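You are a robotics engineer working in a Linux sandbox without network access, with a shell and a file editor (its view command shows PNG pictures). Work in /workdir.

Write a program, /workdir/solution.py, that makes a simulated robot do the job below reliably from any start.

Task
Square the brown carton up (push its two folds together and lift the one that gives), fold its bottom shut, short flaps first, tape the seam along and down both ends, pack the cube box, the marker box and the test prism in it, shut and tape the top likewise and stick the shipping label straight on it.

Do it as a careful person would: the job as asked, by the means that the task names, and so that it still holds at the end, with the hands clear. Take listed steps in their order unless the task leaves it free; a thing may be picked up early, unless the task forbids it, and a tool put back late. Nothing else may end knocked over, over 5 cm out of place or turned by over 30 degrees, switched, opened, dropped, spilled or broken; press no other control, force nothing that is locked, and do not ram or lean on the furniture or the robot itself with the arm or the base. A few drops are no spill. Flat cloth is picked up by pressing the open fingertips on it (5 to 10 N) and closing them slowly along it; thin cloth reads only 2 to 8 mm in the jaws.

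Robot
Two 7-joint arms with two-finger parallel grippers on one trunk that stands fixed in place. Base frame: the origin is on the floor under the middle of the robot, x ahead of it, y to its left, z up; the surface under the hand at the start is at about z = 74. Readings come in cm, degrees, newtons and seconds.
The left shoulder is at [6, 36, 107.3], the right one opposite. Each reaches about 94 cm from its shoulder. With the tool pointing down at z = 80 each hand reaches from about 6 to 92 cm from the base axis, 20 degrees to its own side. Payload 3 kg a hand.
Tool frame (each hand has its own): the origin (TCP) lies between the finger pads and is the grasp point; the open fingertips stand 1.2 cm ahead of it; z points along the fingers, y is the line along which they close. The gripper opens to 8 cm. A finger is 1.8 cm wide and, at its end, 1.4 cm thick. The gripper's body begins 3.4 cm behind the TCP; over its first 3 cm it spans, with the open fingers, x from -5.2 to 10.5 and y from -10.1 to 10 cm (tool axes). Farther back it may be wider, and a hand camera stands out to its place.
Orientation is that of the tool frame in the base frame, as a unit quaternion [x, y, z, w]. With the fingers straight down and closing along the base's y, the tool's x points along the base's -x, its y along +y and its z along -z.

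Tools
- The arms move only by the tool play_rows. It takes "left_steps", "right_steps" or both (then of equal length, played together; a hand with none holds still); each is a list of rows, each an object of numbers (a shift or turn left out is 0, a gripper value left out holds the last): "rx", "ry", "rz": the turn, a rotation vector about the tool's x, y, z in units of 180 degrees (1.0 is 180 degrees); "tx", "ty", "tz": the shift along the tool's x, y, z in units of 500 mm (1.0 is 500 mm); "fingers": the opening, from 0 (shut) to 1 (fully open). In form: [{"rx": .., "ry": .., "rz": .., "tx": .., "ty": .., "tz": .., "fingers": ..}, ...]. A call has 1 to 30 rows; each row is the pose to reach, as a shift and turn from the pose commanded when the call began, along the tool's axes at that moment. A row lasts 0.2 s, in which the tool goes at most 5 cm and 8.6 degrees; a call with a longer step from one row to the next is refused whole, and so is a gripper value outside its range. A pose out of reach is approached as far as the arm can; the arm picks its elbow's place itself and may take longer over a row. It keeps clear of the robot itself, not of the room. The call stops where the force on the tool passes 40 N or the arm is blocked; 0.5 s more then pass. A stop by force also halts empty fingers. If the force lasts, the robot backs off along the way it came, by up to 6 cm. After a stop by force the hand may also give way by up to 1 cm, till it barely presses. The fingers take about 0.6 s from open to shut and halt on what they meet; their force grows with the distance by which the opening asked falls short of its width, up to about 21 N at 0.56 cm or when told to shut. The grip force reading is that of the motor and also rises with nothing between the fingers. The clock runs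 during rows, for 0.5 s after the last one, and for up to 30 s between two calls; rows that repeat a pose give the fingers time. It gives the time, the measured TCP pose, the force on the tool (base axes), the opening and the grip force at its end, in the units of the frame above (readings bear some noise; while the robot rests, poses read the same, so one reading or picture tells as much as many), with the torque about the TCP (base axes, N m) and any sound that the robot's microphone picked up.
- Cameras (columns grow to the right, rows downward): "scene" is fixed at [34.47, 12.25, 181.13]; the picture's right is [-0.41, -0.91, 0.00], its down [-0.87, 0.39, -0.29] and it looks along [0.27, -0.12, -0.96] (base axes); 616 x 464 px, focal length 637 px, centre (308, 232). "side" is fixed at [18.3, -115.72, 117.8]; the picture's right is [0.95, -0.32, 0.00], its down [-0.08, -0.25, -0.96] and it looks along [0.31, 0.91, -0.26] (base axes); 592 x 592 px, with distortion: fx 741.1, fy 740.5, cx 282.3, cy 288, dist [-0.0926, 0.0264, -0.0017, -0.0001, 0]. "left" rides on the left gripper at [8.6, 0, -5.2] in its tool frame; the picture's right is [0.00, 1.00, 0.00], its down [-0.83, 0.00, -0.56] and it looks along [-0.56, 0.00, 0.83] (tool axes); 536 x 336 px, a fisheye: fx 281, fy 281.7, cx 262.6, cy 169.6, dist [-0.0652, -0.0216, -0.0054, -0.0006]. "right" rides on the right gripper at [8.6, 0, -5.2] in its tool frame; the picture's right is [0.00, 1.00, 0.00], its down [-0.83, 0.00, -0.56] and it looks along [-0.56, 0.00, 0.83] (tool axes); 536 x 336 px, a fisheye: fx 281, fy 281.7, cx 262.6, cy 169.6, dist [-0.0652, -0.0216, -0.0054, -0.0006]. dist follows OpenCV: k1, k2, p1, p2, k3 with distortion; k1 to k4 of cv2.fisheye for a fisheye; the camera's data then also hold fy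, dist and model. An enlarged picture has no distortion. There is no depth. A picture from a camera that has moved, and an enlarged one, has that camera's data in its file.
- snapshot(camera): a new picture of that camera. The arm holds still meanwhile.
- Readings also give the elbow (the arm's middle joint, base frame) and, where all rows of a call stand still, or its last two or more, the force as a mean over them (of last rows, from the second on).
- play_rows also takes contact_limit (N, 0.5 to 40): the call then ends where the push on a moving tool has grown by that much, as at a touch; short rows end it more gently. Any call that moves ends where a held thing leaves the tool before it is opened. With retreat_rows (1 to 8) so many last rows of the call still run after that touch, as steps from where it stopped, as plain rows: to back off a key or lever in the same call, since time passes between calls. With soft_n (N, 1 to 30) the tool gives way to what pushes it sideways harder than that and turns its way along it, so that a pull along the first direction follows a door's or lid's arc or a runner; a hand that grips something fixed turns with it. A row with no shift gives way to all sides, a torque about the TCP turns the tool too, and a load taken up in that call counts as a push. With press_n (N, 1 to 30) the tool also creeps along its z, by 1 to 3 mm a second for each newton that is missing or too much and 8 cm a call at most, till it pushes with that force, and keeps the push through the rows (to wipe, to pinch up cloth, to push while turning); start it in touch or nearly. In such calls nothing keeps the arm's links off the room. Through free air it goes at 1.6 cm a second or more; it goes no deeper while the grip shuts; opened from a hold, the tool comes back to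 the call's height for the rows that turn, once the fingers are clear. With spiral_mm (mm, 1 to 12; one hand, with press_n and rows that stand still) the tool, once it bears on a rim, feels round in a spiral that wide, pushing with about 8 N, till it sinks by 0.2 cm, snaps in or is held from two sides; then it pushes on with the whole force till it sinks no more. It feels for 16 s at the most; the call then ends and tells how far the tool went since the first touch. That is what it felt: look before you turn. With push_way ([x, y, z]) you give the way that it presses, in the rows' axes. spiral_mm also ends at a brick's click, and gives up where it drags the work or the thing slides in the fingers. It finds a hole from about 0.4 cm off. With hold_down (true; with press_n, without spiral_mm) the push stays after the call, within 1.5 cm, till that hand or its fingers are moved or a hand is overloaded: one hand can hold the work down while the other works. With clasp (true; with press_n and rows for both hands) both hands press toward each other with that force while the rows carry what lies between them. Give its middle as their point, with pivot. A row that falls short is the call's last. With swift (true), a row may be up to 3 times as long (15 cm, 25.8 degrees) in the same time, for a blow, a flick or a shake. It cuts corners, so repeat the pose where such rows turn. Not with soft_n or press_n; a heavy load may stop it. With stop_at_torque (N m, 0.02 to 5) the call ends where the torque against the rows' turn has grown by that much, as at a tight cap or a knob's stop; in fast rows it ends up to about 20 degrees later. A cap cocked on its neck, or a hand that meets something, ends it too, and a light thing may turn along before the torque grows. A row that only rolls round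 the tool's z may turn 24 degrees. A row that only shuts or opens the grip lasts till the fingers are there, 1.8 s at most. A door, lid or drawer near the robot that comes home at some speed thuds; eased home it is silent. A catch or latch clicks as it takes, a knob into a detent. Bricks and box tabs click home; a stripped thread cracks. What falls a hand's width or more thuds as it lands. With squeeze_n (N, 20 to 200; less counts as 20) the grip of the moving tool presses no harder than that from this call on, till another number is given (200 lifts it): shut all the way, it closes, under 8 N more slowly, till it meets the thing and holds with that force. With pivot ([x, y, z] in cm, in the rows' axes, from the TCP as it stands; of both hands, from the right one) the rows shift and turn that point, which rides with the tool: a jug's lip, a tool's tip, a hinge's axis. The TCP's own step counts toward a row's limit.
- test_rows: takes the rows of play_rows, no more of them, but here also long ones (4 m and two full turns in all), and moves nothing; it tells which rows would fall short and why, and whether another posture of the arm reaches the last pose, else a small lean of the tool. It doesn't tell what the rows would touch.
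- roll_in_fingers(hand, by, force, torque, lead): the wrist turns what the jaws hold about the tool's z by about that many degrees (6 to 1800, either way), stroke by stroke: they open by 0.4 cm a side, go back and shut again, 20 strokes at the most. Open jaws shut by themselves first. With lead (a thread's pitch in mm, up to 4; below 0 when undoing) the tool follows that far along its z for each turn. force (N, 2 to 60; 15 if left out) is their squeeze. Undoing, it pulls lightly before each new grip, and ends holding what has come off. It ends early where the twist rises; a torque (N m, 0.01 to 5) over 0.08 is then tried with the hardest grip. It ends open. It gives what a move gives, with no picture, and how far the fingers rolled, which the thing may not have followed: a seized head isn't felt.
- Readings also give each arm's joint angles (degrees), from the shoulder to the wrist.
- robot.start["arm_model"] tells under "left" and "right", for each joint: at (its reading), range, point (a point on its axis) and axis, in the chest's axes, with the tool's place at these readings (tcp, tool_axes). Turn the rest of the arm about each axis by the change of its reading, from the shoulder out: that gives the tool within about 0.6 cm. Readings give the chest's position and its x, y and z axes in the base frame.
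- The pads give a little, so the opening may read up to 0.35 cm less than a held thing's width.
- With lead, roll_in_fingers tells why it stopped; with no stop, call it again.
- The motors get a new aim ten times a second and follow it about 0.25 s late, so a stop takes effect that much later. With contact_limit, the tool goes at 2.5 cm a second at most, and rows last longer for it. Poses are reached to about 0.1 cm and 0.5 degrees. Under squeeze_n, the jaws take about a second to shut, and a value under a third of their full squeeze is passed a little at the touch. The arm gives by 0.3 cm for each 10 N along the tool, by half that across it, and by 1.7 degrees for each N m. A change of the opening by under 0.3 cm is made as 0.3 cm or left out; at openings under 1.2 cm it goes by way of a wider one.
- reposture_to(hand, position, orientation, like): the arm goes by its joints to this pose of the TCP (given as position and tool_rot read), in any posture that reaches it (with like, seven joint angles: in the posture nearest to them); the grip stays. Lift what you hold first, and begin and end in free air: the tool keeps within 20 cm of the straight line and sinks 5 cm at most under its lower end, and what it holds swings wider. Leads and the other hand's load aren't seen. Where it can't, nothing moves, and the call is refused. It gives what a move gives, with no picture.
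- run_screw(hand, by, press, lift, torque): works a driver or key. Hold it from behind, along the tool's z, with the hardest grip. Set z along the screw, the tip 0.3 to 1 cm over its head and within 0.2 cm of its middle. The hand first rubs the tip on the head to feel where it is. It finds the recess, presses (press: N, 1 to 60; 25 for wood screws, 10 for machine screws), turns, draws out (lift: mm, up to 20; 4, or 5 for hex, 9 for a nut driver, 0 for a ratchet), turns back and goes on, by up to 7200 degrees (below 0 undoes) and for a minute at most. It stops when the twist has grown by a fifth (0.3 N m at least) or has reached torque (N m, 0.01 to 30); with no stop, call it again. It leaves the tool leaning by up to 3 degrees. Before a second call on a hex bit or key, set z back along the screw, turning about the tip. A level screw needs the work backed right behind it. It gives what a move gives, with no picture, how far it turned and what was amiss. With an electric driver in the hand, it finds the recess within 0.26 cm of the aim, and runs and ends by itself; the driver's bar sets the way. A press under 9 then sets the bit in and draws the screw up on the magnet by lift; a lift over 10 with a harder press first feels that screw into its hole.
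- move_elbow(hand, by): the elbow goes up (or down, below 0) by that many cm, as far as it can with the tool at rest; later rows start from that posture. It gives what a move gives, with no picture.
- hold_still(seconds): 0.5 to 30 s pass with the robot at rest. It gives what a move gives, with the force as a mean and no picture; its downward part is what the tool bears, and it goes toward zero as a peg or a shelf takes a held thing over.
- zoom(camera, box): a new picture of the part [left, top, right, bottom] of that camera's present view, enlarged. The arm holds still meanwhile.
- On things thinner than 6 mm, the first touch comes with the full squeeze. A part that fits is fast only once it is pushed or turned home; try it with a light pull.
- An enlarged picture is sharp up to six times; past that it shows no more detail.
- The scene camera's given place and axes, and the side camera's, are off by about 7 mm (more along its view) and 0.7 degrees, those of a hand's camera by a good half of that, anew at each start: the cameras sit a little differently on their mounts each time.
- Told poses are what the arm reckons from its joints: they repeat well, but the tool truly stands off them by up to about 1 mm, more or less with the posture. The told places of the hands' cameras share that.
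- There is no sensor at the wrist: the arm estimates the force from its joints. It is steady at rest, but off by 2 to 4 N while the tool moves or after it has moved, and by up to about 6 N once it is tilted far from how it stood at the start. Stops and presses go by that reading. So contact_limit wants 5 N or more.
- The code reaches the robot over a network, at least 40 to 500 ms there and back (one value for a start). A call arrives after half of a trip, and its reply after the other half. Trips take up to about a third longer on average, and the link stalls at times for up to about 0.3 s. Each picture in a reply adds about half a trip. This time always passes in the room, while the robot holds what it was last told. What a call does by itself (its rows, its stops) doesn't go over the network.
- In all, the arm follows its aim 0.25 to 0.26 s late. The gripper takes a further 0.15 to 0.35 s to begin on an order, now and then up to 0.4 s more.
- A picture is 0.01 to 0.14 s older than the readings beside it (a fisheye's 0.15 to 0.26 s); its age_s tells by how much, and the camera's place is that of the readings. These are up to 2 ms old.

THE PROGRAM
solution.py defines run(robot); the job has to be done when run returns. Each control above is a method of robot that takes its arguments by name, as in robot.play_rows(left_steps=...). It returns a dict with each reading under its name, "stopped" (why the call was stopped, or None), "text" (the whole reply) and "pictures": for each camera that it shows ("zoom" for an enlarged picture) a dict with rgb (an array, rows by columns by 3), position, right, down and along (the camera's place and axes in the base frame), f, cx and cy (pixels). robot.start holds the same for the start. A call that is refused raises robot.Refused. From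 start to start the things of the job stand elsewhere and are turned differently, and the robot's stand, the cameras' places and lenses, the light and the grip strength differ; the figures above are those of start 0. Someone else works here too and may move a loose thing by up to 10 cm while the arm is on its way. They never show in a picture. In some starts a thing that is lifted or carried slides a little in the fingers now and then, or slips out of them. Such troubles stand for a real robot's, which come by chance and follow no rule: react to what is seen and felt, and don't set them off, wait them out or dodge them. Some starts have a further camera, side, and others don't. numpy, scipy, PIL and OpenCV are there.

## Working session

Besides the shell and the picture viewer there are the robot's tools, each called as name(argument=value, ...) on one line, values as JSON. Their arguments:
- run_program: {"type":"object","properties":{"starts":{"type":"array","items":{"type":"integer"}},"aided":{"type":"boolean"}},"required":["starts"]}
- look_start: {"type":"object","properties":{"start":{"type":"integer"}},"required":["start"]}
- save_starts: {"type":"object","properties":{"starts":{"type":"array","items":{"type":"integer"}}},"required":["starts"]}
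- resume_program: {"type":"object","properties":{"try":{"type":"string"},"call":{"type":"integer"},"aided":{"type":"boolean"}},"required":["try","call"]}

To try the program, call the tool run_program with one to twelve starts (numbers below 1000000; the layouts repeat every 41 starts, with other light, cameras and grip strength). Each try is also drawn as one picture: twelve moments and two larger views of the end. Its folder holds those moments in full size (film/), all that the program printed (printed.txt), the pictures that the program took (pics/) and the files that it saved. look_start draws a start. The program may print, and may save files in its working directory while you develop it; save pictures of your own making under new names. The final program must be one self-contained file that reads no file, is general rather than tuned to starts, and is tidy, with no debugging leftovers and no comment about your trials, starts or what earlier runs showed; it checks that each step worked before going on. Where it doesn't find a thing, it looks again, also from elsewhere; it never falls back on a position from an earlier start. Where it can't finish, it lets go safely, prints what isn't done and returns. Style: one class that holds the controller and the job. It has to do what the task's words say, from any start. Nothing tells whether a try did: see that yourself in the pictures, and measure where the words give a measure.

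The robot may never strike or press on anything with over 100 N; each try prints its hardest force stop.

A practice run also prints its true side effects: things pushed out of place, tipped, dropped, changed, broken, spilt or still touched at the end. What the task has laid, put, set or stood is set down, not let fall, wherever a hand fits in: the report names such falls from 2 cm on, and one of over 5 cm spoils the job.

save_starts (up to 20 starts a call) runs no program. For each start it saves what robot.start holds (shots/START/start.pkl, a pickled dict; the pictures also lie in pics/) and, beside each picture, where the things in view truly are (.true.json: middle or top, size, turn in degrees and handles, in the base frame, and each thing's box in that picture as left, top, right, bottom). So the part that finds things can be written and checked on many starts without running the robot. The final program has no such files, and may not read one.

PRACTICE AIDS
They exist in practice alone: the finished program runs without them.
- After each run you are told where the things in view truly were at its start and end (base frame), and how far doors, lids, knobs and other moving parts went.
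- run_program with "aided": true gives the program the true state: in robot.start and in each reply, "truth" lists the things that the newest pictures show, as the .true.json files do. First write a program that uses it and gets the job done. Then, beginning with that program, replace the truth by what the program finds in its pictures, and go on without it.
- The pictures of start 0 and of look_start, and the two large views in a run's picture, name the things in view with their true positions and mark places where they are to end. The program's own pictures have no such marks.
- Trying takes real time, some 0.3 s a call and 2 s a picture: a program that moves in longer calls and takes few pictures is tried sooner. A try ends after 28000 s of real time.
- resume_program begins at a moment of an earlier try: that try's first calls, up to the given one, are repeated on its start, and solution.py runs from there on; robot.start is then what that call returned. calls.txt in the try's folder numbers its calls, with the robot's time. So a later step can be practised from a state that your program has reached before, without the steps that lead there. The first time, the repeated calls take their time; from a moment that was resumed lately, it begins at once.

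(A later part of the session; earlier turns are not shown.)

```bash
cd /workdir; cat src/d_look.py
```

```text
    # ------------------------------------------------------------ seeing

    @staticmethod
    def view_of(picture):
        dist = vec(*picture["dist"]) if picture.get("model") == "fisheye" else None
        return SimpleNamespace(position=vec(*picture["position"]), rgb=np.ascontiguousarray(picture["rgb"]), dist=dist,
                               axes=np.column_stack([unit(picture[key]) for key in ("right", "down", "along")]),
                               focal=vec(picture["f"], picture.get("fy", picture["f"])),
                               centre=vec(picture["cx"], picture["cy"]))

    def camera_of(self, hand, picture):
        """A hand's camera in its tool frame, with the table's colour and the error of its mount, both still unknown."""
        view, (position, axes) = self.view_of(picture), self.pose(hand)
        view.position, view.axes = axes.T @ (view.position - position), axes.T @ view.axes
        view.table, view.error = None, np.zeros(6)
        return view

    @staticmethod
    def corrected(view, error):
        """The view of a camera that sits off its told place by a shift (cm) and a turn (degrees) in the tool frame."""
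        twist = Rotation.from_rotvec(np.radians(view.tool @ error[3:])).as_matrix()
        return SimpleNamespace(**{**vars(view), "position": view.position + view.tool @ error[:3], "axes": twist @ view.axes})

    def picture(self, hand, point=None, radius=None):
        """A view from a hand's camera: all of it, or the ball of that radius round the point, enlarged."""
        camera, (position, axes) = self.camera[hand], self.pose(hand)
        box = None
        if point is not None:
            local = axes.T @ (point - position)
            size = vec(*camera.rgb.shape[1::-1])
            half = size / size[1] * camera.focal[0] * np.arctan(radius / np.linalg.norm(local - camera.position))
            middle = np.clip(project(camera, local), half, size - half)
            box = [int(v) for v in (*(middle - half), *(middle + half))] if half[1] < 0.35 * size[1] else None
        if box:
            picture = self.call("zoom", camera=hand, box=box)["pictures"]["zoom"]
        else:
            picture = self.call("snapshot", camera=hand)["pictures"][hand]
        return self.develop(hand, picture)

    def develop(self, hand, picture):
        """Add the tones to a picture, and the part of it that the robot hides."""
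        camera, view = self.camera[hand], self.view_of(picture)
        position, view.tool = self.pose(hand)
        view.hand = hand
        view = self.corrected(view, camera.error)
        hidden = np.zeros(view.rgb.shape[:2], np.uint8)
        if view.dist is not None:
            hidden[:] = 1
            cv2.circle(hidden, np.int32(view.centre).tolist(), int(0.9 * view.focal[0]), 0, -1)
        inner = self.opening(hand) / 2 - 0.2
        for side in (1, -1):
            for low, high in (((-1.2, inner, -1.5), (1.2, inner + 2.2, 1.5)), ((-1.6, inner + 0.6, -3.6), (1.6, inner + 3.6, -0.5)),
                              ((-3, 0, -6), (3, 10.3, -3.2))):
                pixels = project(view, position + cuboid(low, high) * (1, side, 1) @ view.tool.T)
                cv2.fillConvexPoly(hidden, cv2.convexHull(np.int32(np.clip(pixels, -5000, 5000))), 1)
        second = self.arm[other(hand)]
        for ball, radius in zip(arm_balls(second, self.joints(other(hand))), second.radius):
            if unit(ball - view.position) @ view.axes[:, 2] > 0.3:
                rim = disc(0, 0, radius + 1, 0) @ frame(ball - view.position, x=view.axes[:, 0]).T + ball
                cv2.fillConvexPoly(hidden, np.int32(np.clip(project(view, rim), -5000, 5000)), 1)
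        view.hidden = hidden.astype(np.float32)
        if camera.table is None:
            camera.table = self.table_colour(view)
        view.tones = tones(view.rgb, camera.table)
        return view

    @staticmethod
    def table_colour(view):
        """The commonest bright colour on the middle of the table."""
        spots = np.array([[(x, y, TABLE) for x in np.arange(55, 72, 0.5)] for y in np.arange(-60, 42, 0.5)])
        pixels = project(view, spots)
        colours = sample(cv2.blur(view.rgb, (3, 3)), pixels)[sample(view.hidden, pixels, 1.0) < 0.5].astype(float) + 1
        colours = colours[colours[:, 1] > np.median(colours[:, 1])]
        warmth = np.log(colours[:, 0] / colours[:, 2])
        counts, edges = np.histogram(warmth, np.arange(-0.5, 1, 0.02))
        return np.median(colours[np.abs(warmth - edges[counts.argmax()] - 0.01) < 0.04], axis=0)

    @staticmethod
    def filled_mask(view, *colours):
        """A colour mask with print and other holes filled."""
        mask = cv2.morphologyEx(colour_mask(view, *colours), cv2.MORPH_OPEN, np.ones((3, 3), np.uint8))
        contours = cv2.findContours(mask, cv2.RETR_EXTERNAL, cv2.CHAIN_APPROX_SIMPLE)[0]
        return cv2.drawContours(mask, contours, -1, 1, -1)

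    def search(self, views, name, shape, colours, area, yaws, near=None):
        """Find a rigid thing on the table by its colours; gives its place, or None."""
        points = np.vstack(shape)
        middle = (points.min(0) + points.max(0)) / 2
        radius = np.linalg.norm(points - middle, axis=1).max()
        seeds = []
        for view in views:
            top = self.without_others(overhead(view), name)
            mask = self.filled_mask(top, *colours) * (top.hidden < 0.5)
            for blob in blobs(cv2.morphologyEx(mask, cv2.MORPH_CLOSE, np.ones((7, 7), np.uint8)), 9 * area * 0.35)[:6]:
                spot = on_level(top, blob.mean(0), TABLE + middle[2])
                if len(blob) < 9 * area * 5 and self.on_table(spot) and (near is None or np.linalg.norm((spot - near)[:2]) < 20):
                    seeds += [spot] * all(np.linalg.norm(spot - seed) > 0.4 * radius for seed in seeds)
        best, best_score = None, 0.0
        for seed in seeds:
            parts = [self.without_others(close_up(view, seed, radius * 1.3 + 3, 150), name) for view in views]
            parts = sorted(parts, key=lambda part: part.hidden.mean() + np.linalg.norm(part.position - seed) / 100)[:3]
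            masks = [self.filled_mask(part, *colours) for part in parts]

            def model(values, _=None):
                return standing_at(shape, *values)

            def score(values):
                drawn = [outline(part, model(values))[0] * (1 - part.hidden) for part in parts]
                return sum((d * mask).sum() for d, mask in zip(drawn, masks)) / (sum(d.sum() for d in drawn) + 50)

            starts = sorted(([*(seed - turn(Z, yaw) @ middle)[:2], yaw] for yaw in yaws), key=score)
            for start in starts[-2:]:
                values, agree = fit(parts, masks, model, start, (10, 10, 40), np.minimum(radius / 3, (6, 6, 3, 3, 2, 1.2, 0.7, 0.7)))
                if agree * score(values) > best_score and self.on_table(values):
                    best, best_score = values, agree * score(values)
        return place(*best, score=best_score) if best_score > 0.25 else None

    def on_table(self, spots):
        x, y = spots[..., 0], spots[..., 1]
        return (x > self.near_edge) & (x < self.near_edge + 66) & (y > self.right_end + 1) & (y < self.left_end - 1)

    def without_others(self, view, name):
        """The view with the fixtures hidden that could be taken for the named thing."""
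        alike = {"cube box": ("leaflet", "feeder"), "label": ("leaflet",), "carton": ("tape gun",), "test prism": ("tape gun",)}
        hulls = [cv2.convexHull(np.float32(project(view, corners(box))))[:, 0]
                 for thing in alike.get(name, ()) for box in self.things.get(thing, ())]
        return SimpleNamespace(**{**vars(view), "hidden": np.maximum(view.hidden, draw(view, hulls))})

    def find_table(self, views):
        """The table's near edge and its two ends: the lines beyond which little has the table's colour."""
        tops = [overhead(view) for view in views]
        seen = sum(1 - top.hidden for top in tops)
        off = sum((cv2.blur(top.tones[1] - top.tones[0], (3, 3)) > 0.028) * (1 - top.hidden) for top in tops)
        xs = on_level(tops[0], [(0, row) for row in range(len(seen))], TABLE)[:, 0]
        ys = on_level(tops[0], [(column, 0) for column in range(seen.shape[1])], TABLE)[:, 1]

        def first_off(part, axis, candidates, values):
            share = ((off * part).sum(axis) + 1) / ((seen * part).sum(axis) + 1)
            return values[candidates & (share > 0.6)]

        self.near_edge = first_off(np.abs(ys + 10) < 50, 1, xs < 60, xs).max(initial=18)
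        strip = (np.abs(xs - self.near_edge - 24) < 22)[:, None]
        self.left_end = first_off(strip, 0, ys > 40, ys).min(initial=60)
        self.right_end = first_off(strip, 0, ys < -60, ys).max(initial=-85)

    def find_leaflet(self, views):
        """The leaflet, by its lower part, which stands out against the table."""
        tops = [overhead(view) for view in views]
        masks, feet = [], []
        for top in tops:
            spots = on_level(top, np.stack(np.meshgrid(*map(np.arange, top.hidden.shape[::-1])), -1), TABLE)
            pale = colour_mask(top, "pale") * self.on_table(spots) * (top.hidden < 0.5)
            masks.append(cv2.morphologyEx(pale, cv2.MORPH_OPEN, np.ones((3, 3), np.uint8)))
            feet += [spots[blob[:, 1], blob[:, 0]] for blob in blobs(masks[-1], 2500)[:1]]
            covered = cv2.dilate(colour_mask(top, "brown", "dark", "red"), np.ones((5, 5), np.uint8))
            top.hidden = np.maximum(top.hidden, np.float32(covered | ~self.on_table(spots)))
        if not feet:
            return None
        feet = np.vstack(feet)
        front = np.percentile(feet[:, 0], 2)
        start = (front, np.median(feet[feet[:, 0] < front + 8, 1]), 0)
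        values, _ = fit(tops, masks, lambda values, _: standing_at([corners(LEAFLET)], *values), start, (10, 10, 20),
                        (8, 8, 5, 5, 3, 3, 1.5, 1.5, 0.9, 0.9))
        return place(*values)

    def find_label(self, views):
        """The label on its feeder; its x points to the free end."""
        feeder = self.search(views, "label", [cuboid((-6, -5.9, 0), (6, 5.9, FEEDER_HEIGHT))], ("dark", "white"), 150,
                             range(0, 90, 15))
        label = feeder and self.search(views, "label", LABEL_SHAPE, ("white",), 90, range(0, 180, 15), feeder.at)
        if label and (label.at - feeder.at) @ label.u < 0:
            label = place(*label.at[:2], label.yaw + 180)
        return label

    def find_item(self, views, name):
        length, width, _, colours, shape = ITEMS[name]
        return self.search(views, name, shape, colours, length * width, range(0, 180, 15))

    def find_gun(self, views):
        near = None
        for view in views:
            top = overhead(view)
            red = cv2.morphologyEx(colour_mask(top, "red") * (top.hidden < 0.5), cv2.MORPH_CLOSE, np.ones((3, 3), np.uint8))
            parts = blobs(red, 120)[:2]
            if len(parts) == 2:
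                handle, hub = sorted(parts, key=lambda part: np.divide(*np.linalg.eigvalsh(np.cov(part.T))))
                handle, hub = on_level(top, handle.mean(0), TABLE + GUN_LEVEL), on_level(top, hub.mean(0), TABLE + 2 * GUN_LEVEL)
                parts = [close_up(each, (handle + hub) / 2, 16) for each in views]
                values, agree = fit(parts, [colour_mask(part, "red") for part in parts],
                                    lambda values, _: standing_at(GUN_RED, *values),
                                    (*handle[:2], heading(hub - handle) - 12), (5, 5, 20), (2, 2, 1.2, 1.2, 0.7, 0.7, 0.5))
                if agree > (near.score if near else 0.4):
                    near = place(*values, score=agree)
        return near

    def find_flat_carton(self, views):
        """The flat carton, about the middle of its lower long wall; its x points to the fold that lifts."""
        flat = self.search(views, "carton", lying_shape(2), ("brown",), 1000, range(-180, 0, 10))
        if flat is None:
            return None
        dark = []
        for along in (5, 11):
            slit = flat.at + Z + np.array([[flat.u * (along + d) + flat.v * v for d in np.linspace(-1, 1, 11)]
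                                           for v in (-11, -9, -7, 7, 9, 11)])
            dark.append(sum(np.ptp(sample(view.tones[2], project(view, slit)), axis=1).sum()
                            * (sample(view.hidden, project(view, slit), 1.0).max() < 0.5) for view in views))
        return flat if dark[0] > dark[1] else place(*(flat.at + 16 * flat.u)[:2], flat.yaw + 180)

    def note_leaflet(self, leaflet):
        self.leaflet = leaflet
        self.things["leaflet"] = [block(leaflet.at + leaflet.axes @ (LEAFLET[0] + 3 * LEAFLET[1][:, 0]), leaflet.axes @ LEAFLET[1],
                                        (6, 42, 30.6))]

    def note_label(self, label):
        self.label = label
        self.things["feeder"] = [block(label.at - 2.6 * label.u + 3.75 * Z, label.axes, (12.4, 12.4, 7.5)),
                                 block(label.at + FEEDER_HEIGHT * Z, label.axes, (LABEL_LENGTH + 1, LABEL_WIDTH + 1, 0.6))]

    def note_item(self, name, item):
        self.items[name] = item
        self.things[name] = [block(item.at + Z * ITEMS[name][2] / 2, item.axes, ITEMS[name][:3])]

    def note_gun(self, gun):
        self.gun = gun
        self.things["tape gun"] = gun_boxes(gun)

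    def note_carton(self, carton, solids):
        self.carton = carton = SimpleNamespace(**{**vars(carton), "shape": solids})
        points = np.vstack(solids)
        low, high = points.min(0), points.max(0)
        self.things["carton"] = [block(carton.at + carton.axes @ (low + high) / 2, carton.axes, high - low)]

    def lookout_views(self, target, radius=None, hands=HANDS):
        self.travel(**{hand: self.lookout_posture(hand, self.station.at) for hand in hands})
        self.wait(0.5)
        return [self.picture(hand, *((target, radius) if radius else ())) for hand in hands]

    def calibrate(self, views, flat):
        """Find how each camera sits off its told place, from views of the flat carton at several turns of the hand."""
        parts = [self.without_others(close_up(view, flat.at + 8 * flat.u, 28, 360), "carton") for view in views]

        def model(values, view):
            true = self.corrected(view, values[4:10] if view.hand == "left" else values[10:])
            return [(solid - true.position) @ true.axes @ view.axes.T + view.position
                    for solid in standing_at(lying_shape(values[3]), *values[:3])]

        spread = [3, 3, 5, 1] + [0.5, 0.5, 0.5, 0.5, 0.5, 0.5] * 2
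        values, agree = fit(parts, [colour_mask(part, "brown") for part in parts], model,
                            [*flat.at[:2], flat.yaw, 2] + [0] * 12, spread, (1.5, 1.5, 0.9, 0.9, 0.6, 0.6, 0.5))
        if agree < 0.7:
            return False
        self.camera["left"].error, self.camera["right"].error = values[4:10], values[10:]
        return True

    def fit_carton(self, views, shape, extras, spread, wide):
        """Fit a shape with further values, from each of these first guesses at them; near its last place, or anywhere."""
        guess, middle = self.carton, np.vstack(shape(extras[0])).mean(0)
        seeds = [(*guess.at[:2], guess.yaw)]
        for view in views if wide else ():
            top = self.without_others(overhead(view), "carton")
            for blob in blobs(colour_mask(top, "brown") * (top.hidden < 0.5), 2500)[:1]:
                spot = on_level(top, blob.mean(0), TABLE + middle[2])
                seeds += [(*(spot - turn(Z, guess.yaw + by) @ middle)[:2], guess.yaw + by) for by in (-40, -20, 0, 20, 40)]

        def fitted(start, size):
            centre = vec(*start[:2], TABLE) + turn(Z, start[2]) @ middle
            parts = [self.without_others(close_up(view, centre, 27, size), "carton") for view in views]
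            return fit(parts, [colour_mask(part, "brown") for part in parts],
                       lambda values, _: standing_at(shape(values[3:]), *values[:3]), start, [8, 8, 25, *spread])

        start = [*seeds[0], *extras[0]]
        if wide:
            start = max((fitted([*seed, *extra], 150) for seed in seeds for extra in extras), key=lambda found: found[1])[0]
        values, agree = fitted(start, 400)
        return place(*values[:3], opening=values[3], flaps=values[4:], score=agree) if agree > 0.75 else None

    def look_at_carton(self, shape, extras, spread):
        """Find the carton from both lookouts and note it."""
        middle = self.carton.at + self.carton.axes @ np.vstack(shape(extras[0])).mean(0)
        for radius in (21, None):
            carton = self.fit_carton(self.lookout_views(middle, radius), shape, extras, spread, wide=radius is None)
            if carton:
                self.note_carton(carton, shape([carton.opening, *carton.flaps]))
                return carton
        raise Unseen("the carton is not as it should be")

    def look_at_lying(self, *openings, far=OPEN):
        return self.look_at_carton(lambda values: lying_shape(values[0], far), [[angle] for angle in openings], [30])

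    def look_at_upright(self, lower, *uppers):
        return self.look_at_carton(lambda values: upright_shape(values[0], lower, values[1:]),
                                   [[90, *upper] for upper in uppers], [8] + [10] * 4)

    @staticmethod
    def seen(look, *arguments, **named):
        try:
            return look(*arguments, **named)
        except Unseen:
            return None

    def survey(self):
        """Find the table and all that lies on it."""
        views = []
        for x, left_y, right_y, lean in ((39, 20, -30, 10), (53, 26, -20, 0)):
            axes = frame(leaning(X, lean), x=-X)
            self.move(rest=4, left=[(vec(x, left_y, 116), axes)], right=[(vec(x, right_y, 116), axes)])
            views += [self.picture(hand) for hand in HANDS]
        self.find_table(views)
        self.station = place(max(55, self.near_edge + 15), -10, -50)
        leaflet = self.find_leaflet(views)
        if leaflet:
            self.note_leaflet(leaflet)
        views += self.lookout_views(self.station.at)
        gun = self.find_gun(views)
        if gun:
            self.note_gun(gun)
        flat = self.find_flat_carton(views)
        if flat and self.calibrate(views, flat):
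            views = [self.corrected(view, self.camera[view.hand].error) for view in views]
        gun, flat, label = self.find_gun(views), self.find_flat_carton(views), self.find_label(views)
        if not (gun and flat and label):
            raise RuntimeError("the carton, the tape gun or the label is not to be seen")
        self.note_gun(gun)
        self.note_carton(flat, lying_shape(2))
        self.note_label(label)
        for name in ITEMS:
            item = self.find_item(views, name)
            if item:
                self.note_item(name, item)
```

```bash
cd /workdir; cat src/e_square.py src/f_fold.py src/g_tape.py src/y_run.py
```

```text
    # ------------------------------------------------------------ making room

    def footprint_gap(self, spot, low, high, boxes):
        """Least gap between a rectangle about a place on the table and the boxes."""
        grid = np.stack(np.meshgrid(np.linspace(low[0], high[0], 14), np.linspace(low[1], high[1], 10), [1.0]), -1)
        points = spot.at + grid.reshape(-1, 3) @ spot.axes.T
        return min(distance_to(points, box).min() for box in boxes)

    def choose_stations(self):
        """Where the carton is folded, taped and packed, and where it lies to be stood up: in easy reach, clear of all else."""
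        boxes = self.boxes("carton")

        def working_cost(spot):
            crowd = 2.5 - self.footprint_gap(spot, (-11.5, -13.5), (11.5, 13.5), boxes)
            home = 3 - self.footprint_gap(spot, (-11.5, -8.5), (11.5, 8.5), gun_boxes(self.gun_home))
            behind = 23 - (self.leaflet.at - spot.at) @ self.leaflet.u if self.leaflet else 0
            return (max(crowd, 0) ** 2 + max(home, 0) ** 2 + max(behind, 0) ** 2 / 4
                    + (spot.at[0] - 54) ** 2 / 40 + (spot.at[1] + 10) ** 2 / 60)

        def lying_cost(spot):
            crowd = 19.5 - min(distance_to(spot + Z, box) for box in boxes)
            return max(crowd, 0) ** 2 + (spot[0] - 56) ** 2 / 40 + (spot[1] + 15) ** 2 / 60

        rows = self.near_edge + np.arange(12.5, 34, 1.5)
        self.station = min((place(x, y, -50) for x in rows[2:] for y in range(-22, -5, 2)), key=working_cost)
        x, y, _ = min((vec(x, y, TABLE) for x in rows for y in range(-28, -9, 2)), key=lying_cost)
        self.lying_place = place(x, y, np.interp(x, (48, 66), (-5, -30)))

    def squaring_cost(self, flat, boxes):
        """How much the things about it are in the way of squaring the carton up at that place."""
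        hands = [self.backstop(flat, 3), shifted(self.backstop(flat, 25), -1.5 * flat.u),
                 shifted(self.cradle(flat, 2), 2.7 * flat.u), self.cradle(flat, 25)]
        wall = flat.at + np.array([(-11.5 - h, v, h) for h in (3, 7.5) for v in np.linspace(-13, 13, 9)]) @ flat.axes.T
        gaps = (hand_gap(hands, boxes) - 1.2, self.footprint_gap(flat, (-11, -13.2), (27, 13.2), boxes) - 0.5,
                min(distance_to(wall, box).min() for box in boxes) - 1)
        overhang = self.near_edge - 3 - min((flat.at + flat.axes @ (u, -13, 0))[0] for u in (-11, 27))
        return sum(min(gap, 0) ** 2 for gap in gaps) + max(overhang, 0) ** 2 / 10 + max(abs(flat.yaw + 82) - 24, 0) / 5

    def best_flat_place(self, boxes):
        """The place for the flat carton that costs least, with the way to it, and that cost."""
        now = self.carton
        middle = now.at + 8 * now.u

        def between(goal, share):
            yaw = now.yaw + (goal.yaw - now.yaw) * share
            return place(*(middle + (goal.at + 8 * goal.u - middle) * share - 8 * turn(Z, yaw)[:, 0])[:2], yaw)

        def cost(goal):
            return (self.squaring_cost(goal, boxes) + 0.15 + np.linalg.norm(goal.at + 8 * goal.u - middle) / 60
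                    + abs(goal.yaw - now.yaw) / 200)

        goals = [place(x, y, yaw) for x in self.near_edge + np.arange(12, 32, 3) for y in range(-22, 1, 3) for yaw in range(-100, -55, 10)]
        ranked = sorted(((cost(goal), i) for i, goal in enumerate(goals)))[:25]
        options = [(self.squaring_cost(now, boxes), [])]
        for value, i in ranked:
            way = [between(goals[i], share) for share in np.linspace(0, 1, 7)[1:]]
            swept = min(self.footprint_gap(spot, (-11, -13.2), (27, 13.2), boxes) for spot in way)
            options.append((value + max(-swept, 0) ** 2, way))
        return min(options, key=lambda option: option[0])

    def make_room(self):
        """Slide the tape gun aside, and the flat carton to a free place if the work needs that."""
        self.gun_home = self.gun
        self.slide_gun(place(np.clip(self.gun.at[0], self.near_edge + 8, 62), self.right_end + 9, 0))
        self.choose_stations()
        self.look_at_lying(2)
        for _ in range(3):
            way = self.best_flat_place(self.boxes("carton"))[1]
            if not way:
                return
            self.attempt(self.drag_flat, way)
            self.look_at_lying(2)
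            if self.squaring_cost(self.carton, self.boxes("carton")) < 0.8:
                return

    def drag_flat(self, way):
        """Press both hands on the flat carton and take it along the way."""
        def hands(flat, height, cameras):
            return {hand: (flat.at + flat.u * along + Z * (height + TIP), frame(-Z, x=flat.axes @ camera), 4)
                    for hand, along, camera in zip(HANDS, (-5, 21), cameras)}

        def paths(cameras):
            steps = [hands(self.carton, 12, cameras), *(hands(flat, 0.3, cameras) for flat in [self.carton, *way])]
            return {hand: [step[hand] for step in steps] for hand in HANDS}

        styles = sorted([(-Y, -Y), (-X, -Y), (-Y, X), (-X, X)],
                        key=lambda cameras: -min(1.0, hand_gap(sum(paths(cameras).values(), []), self.boxes("carton"))))
        cameras = styles[0]
        self.prepare(paths(cameras))
        self.move(**{hand: [pose] for hand, pose in hands(self.carton, 2, cameras).items()})
        self.move(step=0.5, **{hand: path[1:2] for hand, path in paths(cameras).items()})
        self.move(step=1.2, swing=4, **{hand: path[2:] for hand, path in paths(cameras).items()})
        self.withdraw(left=10 * Z, right=10 * Z)
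        self.note_carton(way[-1], lying_shape(2))

    # ------------------------------------------------------------ squaring up

    @staticmethod
    def backstop(flat, lean):
        """The left fingertips on the table against the fold that stays down."""
        axes = frame(leaning(-flat.u, lean), x=-flat.u)
        return flat.at - flat.u * LENGTH / 2 + Z * (0.25 + 1.8 * sin(lean)) + axes @ (0.9, 0, -TIP), axes, 5

    @staticmethod
    def cradle(flat, opening):
        """The outer right finger at the fold that lifts; from half way up, the inner one bears on the top wall."""
        axes = frame(leaning(flat.u, np.interp(opening, (45, 75), (22, 6.2))), y=-flat.u)
        push = np.interp(opening, (14, 45, 80, 95), (1.5, 0.15, 0.15, 0))
        press = np.interp(opening, (62, 78, 86, 105), (0, 0.6, 0.6, 0.15))
        tip = flat.at + flat.u * (LENGTH / 2 + WIDTH * cos(opening) - push) + Z * (0.1 + WIDTH * sin(opening) - press)
        return tip + axes @ (0, 2, -TIP), axes, 4

    def square_up(self):
        """Open the carton, and take it past square for long enough that it stays square."""
        for _ in range(5):
            if self.carton.opening > 84:
                return
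            self.attempt(self.open_walls)
            self.note_carton(self.carton, lying_shape(90) + lying_shape(60))
            self.look_at_lying(88, 55, 20)
        if self.carton.opening < 78:
            raise RuntimeError("the carton does not stay square")

    def open_walls(self):
        flat = self.carton
        start = 2 if flat.opening < 5 else flat.opening
        first = np.linspace(start, 88, 28)
        beside = shifted(self.cradle(flat, start), flat.u * np.interp(start, (14, 45), (2.7, 1.4)) + Z * 0.6 * (start > 62))
        right = [shifted(beside, 12 * Z), shifted(beside, 2 * Z), beside] + [self.cradle(flat, a) for a in (start, *first)]
        past = [self.cradle(flat, a) for a in np.linspace(88, 133, 16)]
        stop = [shifted(self.backstop(flat, np.interp(a, (14, 50), (3, 25))), -flat.u * np.interp(a, (78, 88), (0, 0.5)))
                for a in (start, *first)]
        outside = shifted(stop[0], -0.6 * flat.u)
        left = [shifted(outside, 12 * Z - 3 * flat.u), shifted(outside, 2 * Z - 0.5 * flat.u), outside] + stop
        away = [shifted(stop[-1], Z - flat.u), shifted(stop[-1], 5 * Z - 3 * flat.u),
                (stop[-1][0] + 22 * Z - 13 * flat.u, self.backstop(flat, 10)[1])]
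        self.prepare({"left": left + away, "right": right + right[-1:] * 3 + past})
        self.move(left=left[:2], right=right[:2])
        self.move(step=0.6, left=left[2:3], right=right[2:3])
        self.move(step=0.4, left=left[3:4], right=right[3:4])
        self.move(step=1, left=left[4:], right=right[4:])
        self.move(step=2, left=away)
        self.move(step=1, right=past)
        self.wait(30)
        self.move(step=1, right=[shifted(self.cradle(flat, a), Z * np.interp(a, (92, 110), (0.55, 0))) for a in np.linspace(133, 88, 14)])
        self.withdraw(right=7 * Z + flat.u)

    # ------------------------------------------------------------ moving the carton between both hands

    @staticmethod
    def clasp_paths(start, goal, roll, tilts):
        """Both hands' poses to take the carton to the goal between the pads of their outer fingers.

        They press the end walls under the upper edge; to roll the carton toward its y, at the corner toward its -y.
        """
        middle = np.vstack(start.shape[::3]).mean(0)
        hull = np.vstack(start.shape) - middle
        top = np.vstack(start.shape[::3])[:, 2].max() - middle[2]
        lean, spot = (24, vec(0, 1.4 - WIDTH / 2, top - 1.5)) if roll else (17, vec(0, 0, top - 1.6))
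        paths = {}
        for hand, out, tilt, camera in zip(HANDS, (-X, X), tilts, (1, -1)):
            tool = turn(X, tilt) @ frame(leaning(out, lean), x=camera * Y)
            pad = tool @ (0, 4 * np.sign(tool[:, 1] @ out), TIP)

            def pose(share, lift, off):
                axes = turn(Z, start.yaw + wrap(goal.yaw - start.yaw) * share) @ turn(X, -roll * share)
                at = (start.at + start.axes @ middle) * (1 - share) ** 2 + goal.at * share * (2 - share)
                at[2] = TABLE - (hull @ axes.T)[:, 2].min() + lift
                return at + axes @ (spot + out * (LENGTH / 2 + CARD + off) - pad), axes @ tool, 8

            paths[hand] = [shifted(pose(0, 0, 2), 7 * Z), pose(0, 0, 1.5), pose(0, 0, 0.7), pose(0, 0, -SQUEEZE), pose(0, 1, -SQUEEZE),
                           *(pose(share, 1, -SQUEEZE) for share in np.linspace(0, 1, 13)[1:]),
                           pose(1, 0, -SQUEEZE), pose(1, 0, 1.2), shifted(pose(1, 0, 2), 7 * Z)]
        return paths

    def clasp(self, goals, shape_then, roll, tilts):
        """Take the carton to whichever of the goals suits the arms best."""
        start = self.carton
        choices = [(goal, self.clasp_paths(start, goal, roll, pair)) for goal in goals for pair in tilts]
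        goal, paths = choices[self.prepare(*(paths for _, paths in choices))]

        def part(first, last):
            return {hand: path[first:last] for hand, path in paths.items()}

        self.move(step=2, **part(0, 3))
        before = self.force("left") - self.force("right")
        self.move(step=0.3, rest=3, **part(3, 4))
        if (self.force("left") - self.force("right") - before) @ start.u > -6:
            raise Stopped("the hands did not meet the carton")
        self.move(step=1.2, swing=4, **part(4, -3))
        self.move(step=0.3, **part(-3, -2))
        self.move(step=0.6, rest=0, **part(-2, -1))
        self.note_carton(place(*goal.at[:2], goal.yaw), shape_then)
        self.move(step=2.5, rest=0, **part(-1, None))

    def standing_paths(self, far):
        """Ways for a hand that pinches the upper flap at the end toward -y to stand the carton on its other end."""
        lying, goal, half = self.carton, self.station, WIDTH / 2 + CARD
        middle = lying.at + Z * half + lying.u * WIDTH / 2 * cos(lying.opening)
        pinch = vec(WIDTH / 2 * cos(lying.opening), -11.3, half - CARD / 2)
        hull = cuboid((-11.4, -WALL / 2 - FLAP, -half), (11.4, hinge_height(far) - WALL / 2, half))

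        def path(dip, camera):
            def pose(share, lift):
                axes = turn(Z, lying.yaw + wrap(goal.yaw - lying.yaw) * share ** 2) @ turn(X, -90 * min(1, share * 1.2))
                at = middle + (goal.at - middle) * share ** 2
                at[2] = TABLE - (hull @ axes.T)[:, 2].min() + lift
                return at + axes @ pinch, axes @ turn(X, -dip * max(0, 1 - share * 3)) @ frame(Y, x=camera)

            grasp = pose(0, 0)
            before = shifted(grasp, -5 * grasp[1][:, 2])
            return [shifted(before, 4 * Z), before, grasp,
                    *(pose(share, 1.5 * min(1, share * 4)) for share in np.linspace(0, 1, 13)[1:]), pose(1, 0)]

        return [{"right": path(dip, camera)} for dip in (10, 22) for camera in (-X, X)]

    def pinch_and_stand(self, far):
        choices = self.standing_paths(far)
        poses = choices[self.prepare(*choices)]["right"]
        self.move(step=2, right=[(*pose, 4.5) for pose in poses[:3]])
        self.grip(right=0)
        if self.opening("right") > 0.05:
            self.move(step=1.5, swing=4, right=poses[3:-1])
            self.move(step=0.4, right=poses[-1:])
            self.note_carton(self.station, upright_shape(90, far, OPEN))
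        self.grip(right=3)
        self.withdraw(right=-7 * self.aim["right"][1][:, 2])

    def stand_up(self, far):
        """Stand the lying carton at the station, on its end toward +y, whose flaps are as given."""
        for _ in range(5):
            if min(self.plan(**paths)[0] for paths in self.standing_paths(far)) > 5 and abs(self.carton.yaw - self.lying_place.yaw) > 8:
                self.attempt(self.clasp, [self.lying_place], self.carton.shape, 0, ((0, 0), (0, 25), (-20, 25)))
            else:
                self.attempt(self.pinch_and_stand, far)
                if self.seen(self.look_at_upright, far, OPEN):
                    self.lower = far
                    return
            self.look_at_lying(90, far=far)
        raise RuntimeError("the carton could not be stood up")

    def turn_over(self):
        """Lay the carton on its side, taped end away from the right hand, and stand it on that end."""
        for _ in range(3):
            x, y, _ = self.station.at
            goals = [place(min(x, max(58, self.near_edge + 13)), min(y, -14), yaw) for yaw in (-35, -50, -68)]
            self.attempt(self.clasp, goals, lying_shape(90, SHUT), 90, ((25, 78),))
            if self.seen(self.look_at_lying, 90, far=SHUT):
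                return self.stand_up(SHUT)
            self.look_at_upright(OPEN, SHUT)
        raise RuntimeError("the carton could not be turned over")
    # ------------------------------------------------------------ folding flaps

    def hinge(self):
        """The middle between the folds of the upper long flaps."""
        return self.carton.at + Z * hinge_height(self.lower)

    def splay(self):
        """Bend both long flaps outward, so that the hands can get at the short ones and into the carton."""
        carton, hinge = self.carton, self.hinge()

        def path(side):
            axes = frame(-Z, x=side)

            def pose(angle, reach=6.5, inset=0.0):
                return hinge + side * (WIDTH / 2 + reach * sin(angle) - inset) + Z * reach * cos(angle) - axes @ (0.9, 0, TIP), axes, 0

            return [shifted(pose(0, inset=0.7), 7 * Z), pose(0, inset=0.7), *(pose(a) for a in np.linspace(0, 90, 13)),
                    *(pose(a, 6.5 + (90 - a) / 25) for a in np.linspace(80, 20, 6)), shifted(pose(20), 8 * Z)]

        left, right = path(carton.v), path(-carton.v)
        self.prepare({"left": left, "right": right})
        self.move(step=1.5, left=left[:2], right=right[:2])
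        self.move(step=1, left=left[2:15], right=right[2:15])
        self.move(step=1.5, left=left[15:], right=right[15:])
        self.note_carton(carton, upright_shape(90, self.lower, (-50, 0, -50, 0)))
        self.look_at_upright(self.lower, (-47, 0, -47, 0))

    def fold_short_flap(self, end):
        """Take the flap at that end (1 or -1) down by its edge, and on until it will stay level."""
        carton = self.carton
        inward, axes = -end * carton.u, frame(-Z, x=-carton.v)
        hinge = self.hinge() - CARD * Z - inward * LENGTH / 2 + carton.v * 2

        def pose(angle):
            way, face = inward * sin(angle) + Z * cos(angle), Z * sin(angle) - inward * cos(angle)
            if angle <= 90:
                tip = way * SHORT_FLAP - inward * 0.6 - Z * np.interp(angle, (25, 60), (0.35, 0.15))
            else:
                tip = way * np.interp(angle, (90, 110), (5.65, 4.5)) + inward * 1.4 - Z * 0.15
            return hinge + tip + face * CARD + Z * TIP, axes, 0

        down = [pose(a) for a in (*np.linspace(0, 90, 16), *np.linspace(95, 150, 12))]
        back = [pose(a) for a in np.linspace(145, 95, 6)] + [shifted(pose(95), 3 * Z), shifted(pose(95), 14 * Z)]
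        above = [shifted(down[0], 7 * Z), shifted(down[0], 1.5 * Z)]
        self.prepare({"right": above + down + back})
        self.move(step=2, right=above)
        self.move(step=0.4, right=down[:1])
        self.move(step=0.9, right=down[1:])
        self.wait(8)
        self.move(step=1.5, right=back)

    def fold_short_flaps(self):
        self.fold_short_flap(1)
        self.look_at_upright(self.lower, (-45, 88, -45, 0))
        self.fold_short_flap(-1)
        self.look_at_upright(self.lower, (-45, 88, -45, 88))

    def fold_long_flaps(self):
        """Sweep both long flaps in at once, each hand at a flap's edge."""
        carton, hinge = self.carton, self.hinge()

        def path(side, most, splayed):
            def pose(angle, off=0.0):
                axes = frame(leaning(side, np.interp(angle, (5, 45), (0, most))), x=side)
                way, face = Z * cos(angle) - side * sin(angle), side * cos(angle) + Z * sin(angle)
                root = hinge + side * (WIDTH / 2 + off) + face * CARD - way * np.interp(angle, (-47, -20), (0, 0.15))
                if angle <= 0:
                    return root + way * FLAP - Z * 1.5 - axes @ (-0.9, 0, TIP), axes, 0
                return root + way * 6.5 - axes @ (-0.9, 0, TIP), axes, 0

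            angles = np.linspace(splayed, 0, 10).tolist() + list(range(5, 76, 5))
            return [shifted(pose(splayed, 1.5), 8 * Z), pose(splayed, 1.5), *map(pose, angles),
                    *map(pose, (60, 45, 30)), shifted(pose(30), 8 * Z + 5 * side)]

        choices = [{"left": path(carton.v, left, carton.flaps[2]), "right": path(-carton.v, right, carton.flaps[0])}
                   for left, right in ((15, 45), (30, 35))]
        paths = choices[self.prepare(*choices)]
        self.move(step=2, **{hand: path[:2] for hand, path in paths.items()})
        self.move(step=1, **{hand: path[2:-4] for hand, path in paths.items()})
        self.wait(10)
        self.move(step=1.5, **{hand: path[-4:] for hand, path in paths.items()})
        self.look_at_upright(self.lower, (42, 88, 42, 88))

    # ------------------------------------------------------------ the tape gun

    @staticmethod
    def at_gun(gun):
        """The tool's pose when it holds the gun that lies at that place."""
        return gun.at + GUN_LEVEL * Z + gun.axes @ GUN_GRIP[0], gun.axes @ GUN_GRIP[1]

    def look_at_gun(self):
        """Find the lying gun from above it."""
        above = self.at_gun(self.gun)
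        self.prepare({"right": [shifted(above, 22 * Z), shifted(above, 10 * Z), above]})
        self.wait(0.5)
        gun = self.find_gun([self.picture("right")]) or self.find_gun(self.lookout_views(self.gun.at))
        if gun is None:
            raise RuntimeError("the tape gun is not to be seen")
        self.note_gun(gun)
        return gun

    def grasp_gun(self, then):
        """Take the lying gun by its handle, in a posture from which the poses that `then` gives can be followed."""
        for _ in range(3):
            gun = self.look_at_gun()
            grasp = self.at_gun(gun)
            self.prepare({"right": [shifted(grasp, 12 * Z), grasp, *then(gun)]})
            if not self.try_move(step=2, right=[(*shifted(grasp, 12 * Z), 5.5), (*grasp, 5.5)]):
                self.grip(right=0)
                if abs(self.opening("right") - 2.15) < 0.4:
                    return gun
            self.grip(right=5.5)
            self.withdraw(right=10 * Z)
        raise RuntimeError("the tape gun could not be taken")

    def slide_gun(self, goal):
        self.grasp_gun(lambda _: [self.at_gun(goal)])
        self.move(step=2, swing=4, right=[self.at_gun(goal)])
        self.grip(right=5.5)
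        self.withdraw(right=12 * Z)
        self.note_gun(goal)

    # ------------------------------------------------------------ the job

    def steps(self):
        return [("survey", self.survey), ("room", self.make_room), ("square", self.square_up), ("stand", lambda: self.stand_up(OPEN)),
                ("splay", self.splay), ("short", self.fold_short_flaps), ("long", self.fold_long_flaps)]

    def run(self):
        for name, step in self.steps():
            step()


def run(robot):
    CartonJob(robot).run()
```

```bash
cd /workdir; cat aid.py slow.py ex0.py ex1.py; ls old
```

```text
# ================================================================ development wrapper
import pickle, base64, traceback, time as _time
np.set_printoptions(precision=1, suppress=True, linewidth=200)


class Aid(CartonJob):
    def setup(self):
        self.T, self.ncall, self.saved, self.stage = {}, getattr(self, "ncall", 0), [], ""

    def call(self, control, **a):
        r = CartonJob.call(self, control, **a)
        self.ncall += 1
        for t in r.get("truth") or []:
            self.T[t["name"].replace("brown carton ", "")] = dict(t, n=self.ncall)
        skip = ("stops so far", "stopped in", "time", "left_", "right_", "chest", "left joints", "right joints")
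        extra = [l for l in r["text"].split("\n") if not l.startswith(skip)]
        if control in ("play_rows", "reposture_to", "hold_still"):
            line = "%d %s t%.0f " % (self.ncall, control[:4], r["time"]) + " ".join(
                "%s%s F%s g%.2f q%s" % (h[0], self.pose(h)[0], self.force(h), self.opening(h), self.joints(h).round().astype(int)) for h in HANDS)
            LOG.write(line + (" !%s %s" % (r["stopped"], extra) if r["stopped"] or extra else "") + "\n"); LOG.flush()
            if r["stopped"] or [e for e in extra if "heard" not in e]:
                self.say("! %d %s %s" % (self.ncall, r["stopped"], " ".join(extra)[:160]))
        return r

    def say(self, text, loud=True):
        LOG.write("## " + text + "\n"); LOG.flush()
        if loud: print(text)

    def develop(self, hand, picture):
        view = CartonJob.develop(self, hand, picture)
        self.saved.append((self.ncall, self.stage, hand, picture, {k: v for k, v in self.now.items() if k not in ("pictures", "truth")},
                           {k: t for k, t in self.T.items() if t["n"] == self.ncall}))
        return view

    def plan(self, keep=(), **paths):
        cost, traces = CartonJob.plan(self, keep, **paths)
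        self.say("plan %s %.1f %s" % (list(paths), cost, [t[0].round().astype(int) for t in traces.values()]), cost > 12 and LOUDPLAN)
        return cost, traces

    def true_carton(self):
        T = {k: t for k, t in self.T.items() if t["n"] > self.ncall - 3}
        o = ""
        if "brown carton" in T: t = T["brown carton"]; o += "C%s y%.0f t%d " % (t["centre"], t["yaw"], t["tilt"])
        if "inside" in T: o += "I%s " % T["inside"]["top"]
        o += "w%s " % [T[k + " wall"]["now"] for k in ("left", "right") if k + " wall" in T][:1]
        for e in ("bottom", "top"):
            o += e[0] + ",".join("%.0f" % T[k]["now"] if k in T else "-" for k in (s + " " + e + " flap" for s in ("front", "right", "back", "left"))) + " "
        return o

    def look_at_carton(self, *a, **k):
        try:
            c = CartonJob.look_at_carton(self, *a, **k)
        except RuntimeError:
            self.say("LOST " + self.true_carton()); raise
        self.say("saw %s y%.1f o%.1f f%s s%.2f | %s" % (c.at[:2], c.yaw, c.opening, c.flaps.round(), c.score, self.true_carton()), LOUD)
        return c

    def survey(self):
        CartonJob.survey(self)
        o = "tab %.0f %.0f %.0f leaf %s cam %s %s" % (self.near_edge, self.left_end, self.right_end, self.leaflet and self.leaflet.at[:2],
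                                                      self.camera["left"].error, self.camera["right"].error)
        for f, n, dy, per in [(self.carton, "brown carton", 0, 360), (self.gun, "red tape gun", 0, 360), (self.label, "shipping label", -90, 360)] + [
                (self.items.get(n), n, 90 * (n == "test prism"), 180) for n in ITEMS]:
            t = self.T.get(n)
            o += " %s:" % n[-6:] + ("NONE" if f is None else "-" if t is None else "%s%.0f" % (
                f.at[:2] - np.ravel(t.get("handles", t["centre"]))[:2], wrap(f.yaw - t["yaw"] - dy, per)))
        self.say(o, LOUD)

    def state(self):
        return {k: v for k, v in vars(self).items() if k not in ("robot", "now", "saved", "T")}

    def run(self):
        steps = self.steps(); names = [n for n, _ in steps]
        try:
            for name, step in steps[names.index(FIRST) if FIRST else 0:names.index(LAST) + 1 if LAST else None]:
                self.stage = name; t0 = _time.process_time()
                step()
                pickle.dump(self.state(), open("state_%s.pkl" % name, "wb"))
                self.say("== %s call %d t %.0f cpu %.0f" % (name, self.ncall, self.now["time"], _time.process_time() - t0), LOUD)
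        except Exception as e:
            self.say("FAILED in %s call %d: %s" % (self.stage, self.ncall, traceback.format_exc()[-420:] if not isinstance(e, RuntimeError) else e))
            LOG.write(traceback.format_exc()); LOG.flush()
            pickle.dump(self.state(), open("state_failed.pkl", "wb"))
        pickle.dump(self.saved, open("views.pkl", "wb"))


def run(robot):
    global LOG
    LOG = open("log.txt", "w")
    if STATE:
        job = Aid.__new__(Aid); vars(job).update(pickle.loads(base64.b64decode(STATE))); job.robot, job.now = robot, robot.start
    else:
        job = Aid(robot)
    job.setup()
    job.run()

def _slow(self, step=3.5, swing=7.5, rest=2, options=None, **paths):
    count = max(len(p) for p in paths.values())
    if count < SLOWMIN or self.stage not in SLOWSTAGES: return CartonJob.try_move(self, step, swing, rest, options, **paths)
    for i in range(0, count, SLOWN):
        t = CartonJob.try_move(self, step, swing, 2, options, **{h: (p + [p[-1]] * count)[i:min(i + SLOWN, count)] for h, p in paths.items()})
        for cam in SLOWCAMS:
            try: self.call("snapshot", camera=cam)
            except Exception: pass
        self.say("%d " % i + " ".join("%s%s F%s g%.2f" % (h[0], self.pose(h)[0], self.force(h), self.opening(h)) for h in paths) + " " + self.true_carton())
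        if t: return t
Aid.try_move = _slow
SLOWMIN, SLOWN, SLOWCAMS, SLOWSTAGES = 8, 3, ("side", "scene"), (FIRST,)

_run0 = Aid.run
def _run(self):
    self.choose_stations(); _run0(self)
Aid.run = _run

def _ex(self):
    c = self.carton
    def rep(tag):
        self.wait(0.5); self.call("snapshot", camera="scene")
        self.say(tag + " " + " ".join("%s%s F%s g%.2f" % (h[0], self.pose(h)[0], self.force(h), self.opening(h)) for h in HANDS) + " " + self.true_carton().split(" b")[0])
    def pad(out, off, tau=20, w=8, depth=2.0):
        R = frame(leaning(out, tau), x=-c.v)
        s = np.sign(R[:, 1] @ out)
        return c.at + out * (11.35 + off) + Z * (16.7 - depth) + R @ (0, -s * w / 2, -TIP), R, w
    def tip(lean):
        def f(out, off):
            R = frame(leaning(out, lean), x=Z)
            return c.at + out * (11.35 + off) + Z * 14.5 + R @ (-0.9, 0, -TIP), R, 3
        return f
    for name, f in (("pad", pad), ("tip90", tip(90)), ("tip82", tip(82))):
        P = {h: [shifted(f(o, 2), 8 * Z), f(o, 1.2), f(o, -0.45)] for h, o in zip(HANDS, (-c.u, c.u))}
        self.prepare(P)
        self.move(step=2, **{h: p[:2] for h, p in P.items()}); rep(name)
        self.move(step=0.3, **{h: p[2:] for h, p in P.items()}); rep("sq")
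        self.move(step=0.5, **{h: [shifted(p[2], 2 * Z)] for h, p in P.items()}); rep("up")
        self.move(step=0.5, **{h: [shifted(p[2], 2 * Z - 2 * c.v)] for h, p in P.items()}); rep("side")
        self.move(step=0.5, **{h: [shifted(p[2], 2 * Z), p[2]] for h, p in P.items()})
        self.move(step=1.5, **{h: p[1::-1] for h, p in P.items()})
Aid.stand_up = _ex
e1.py
e10.py
e11.py
e12.py
e13.py
e14.py
e15.py
e16.py
e17.py
e18.py
e19.py
e2.py
e20.py
e21.py
e22.py
e23.py
e3.py
e4.py
e5.py
e6.py
e7.py
e8.py
e9.py
g3.py
kin.py
ks2.py
ks3.py
t1.py
```

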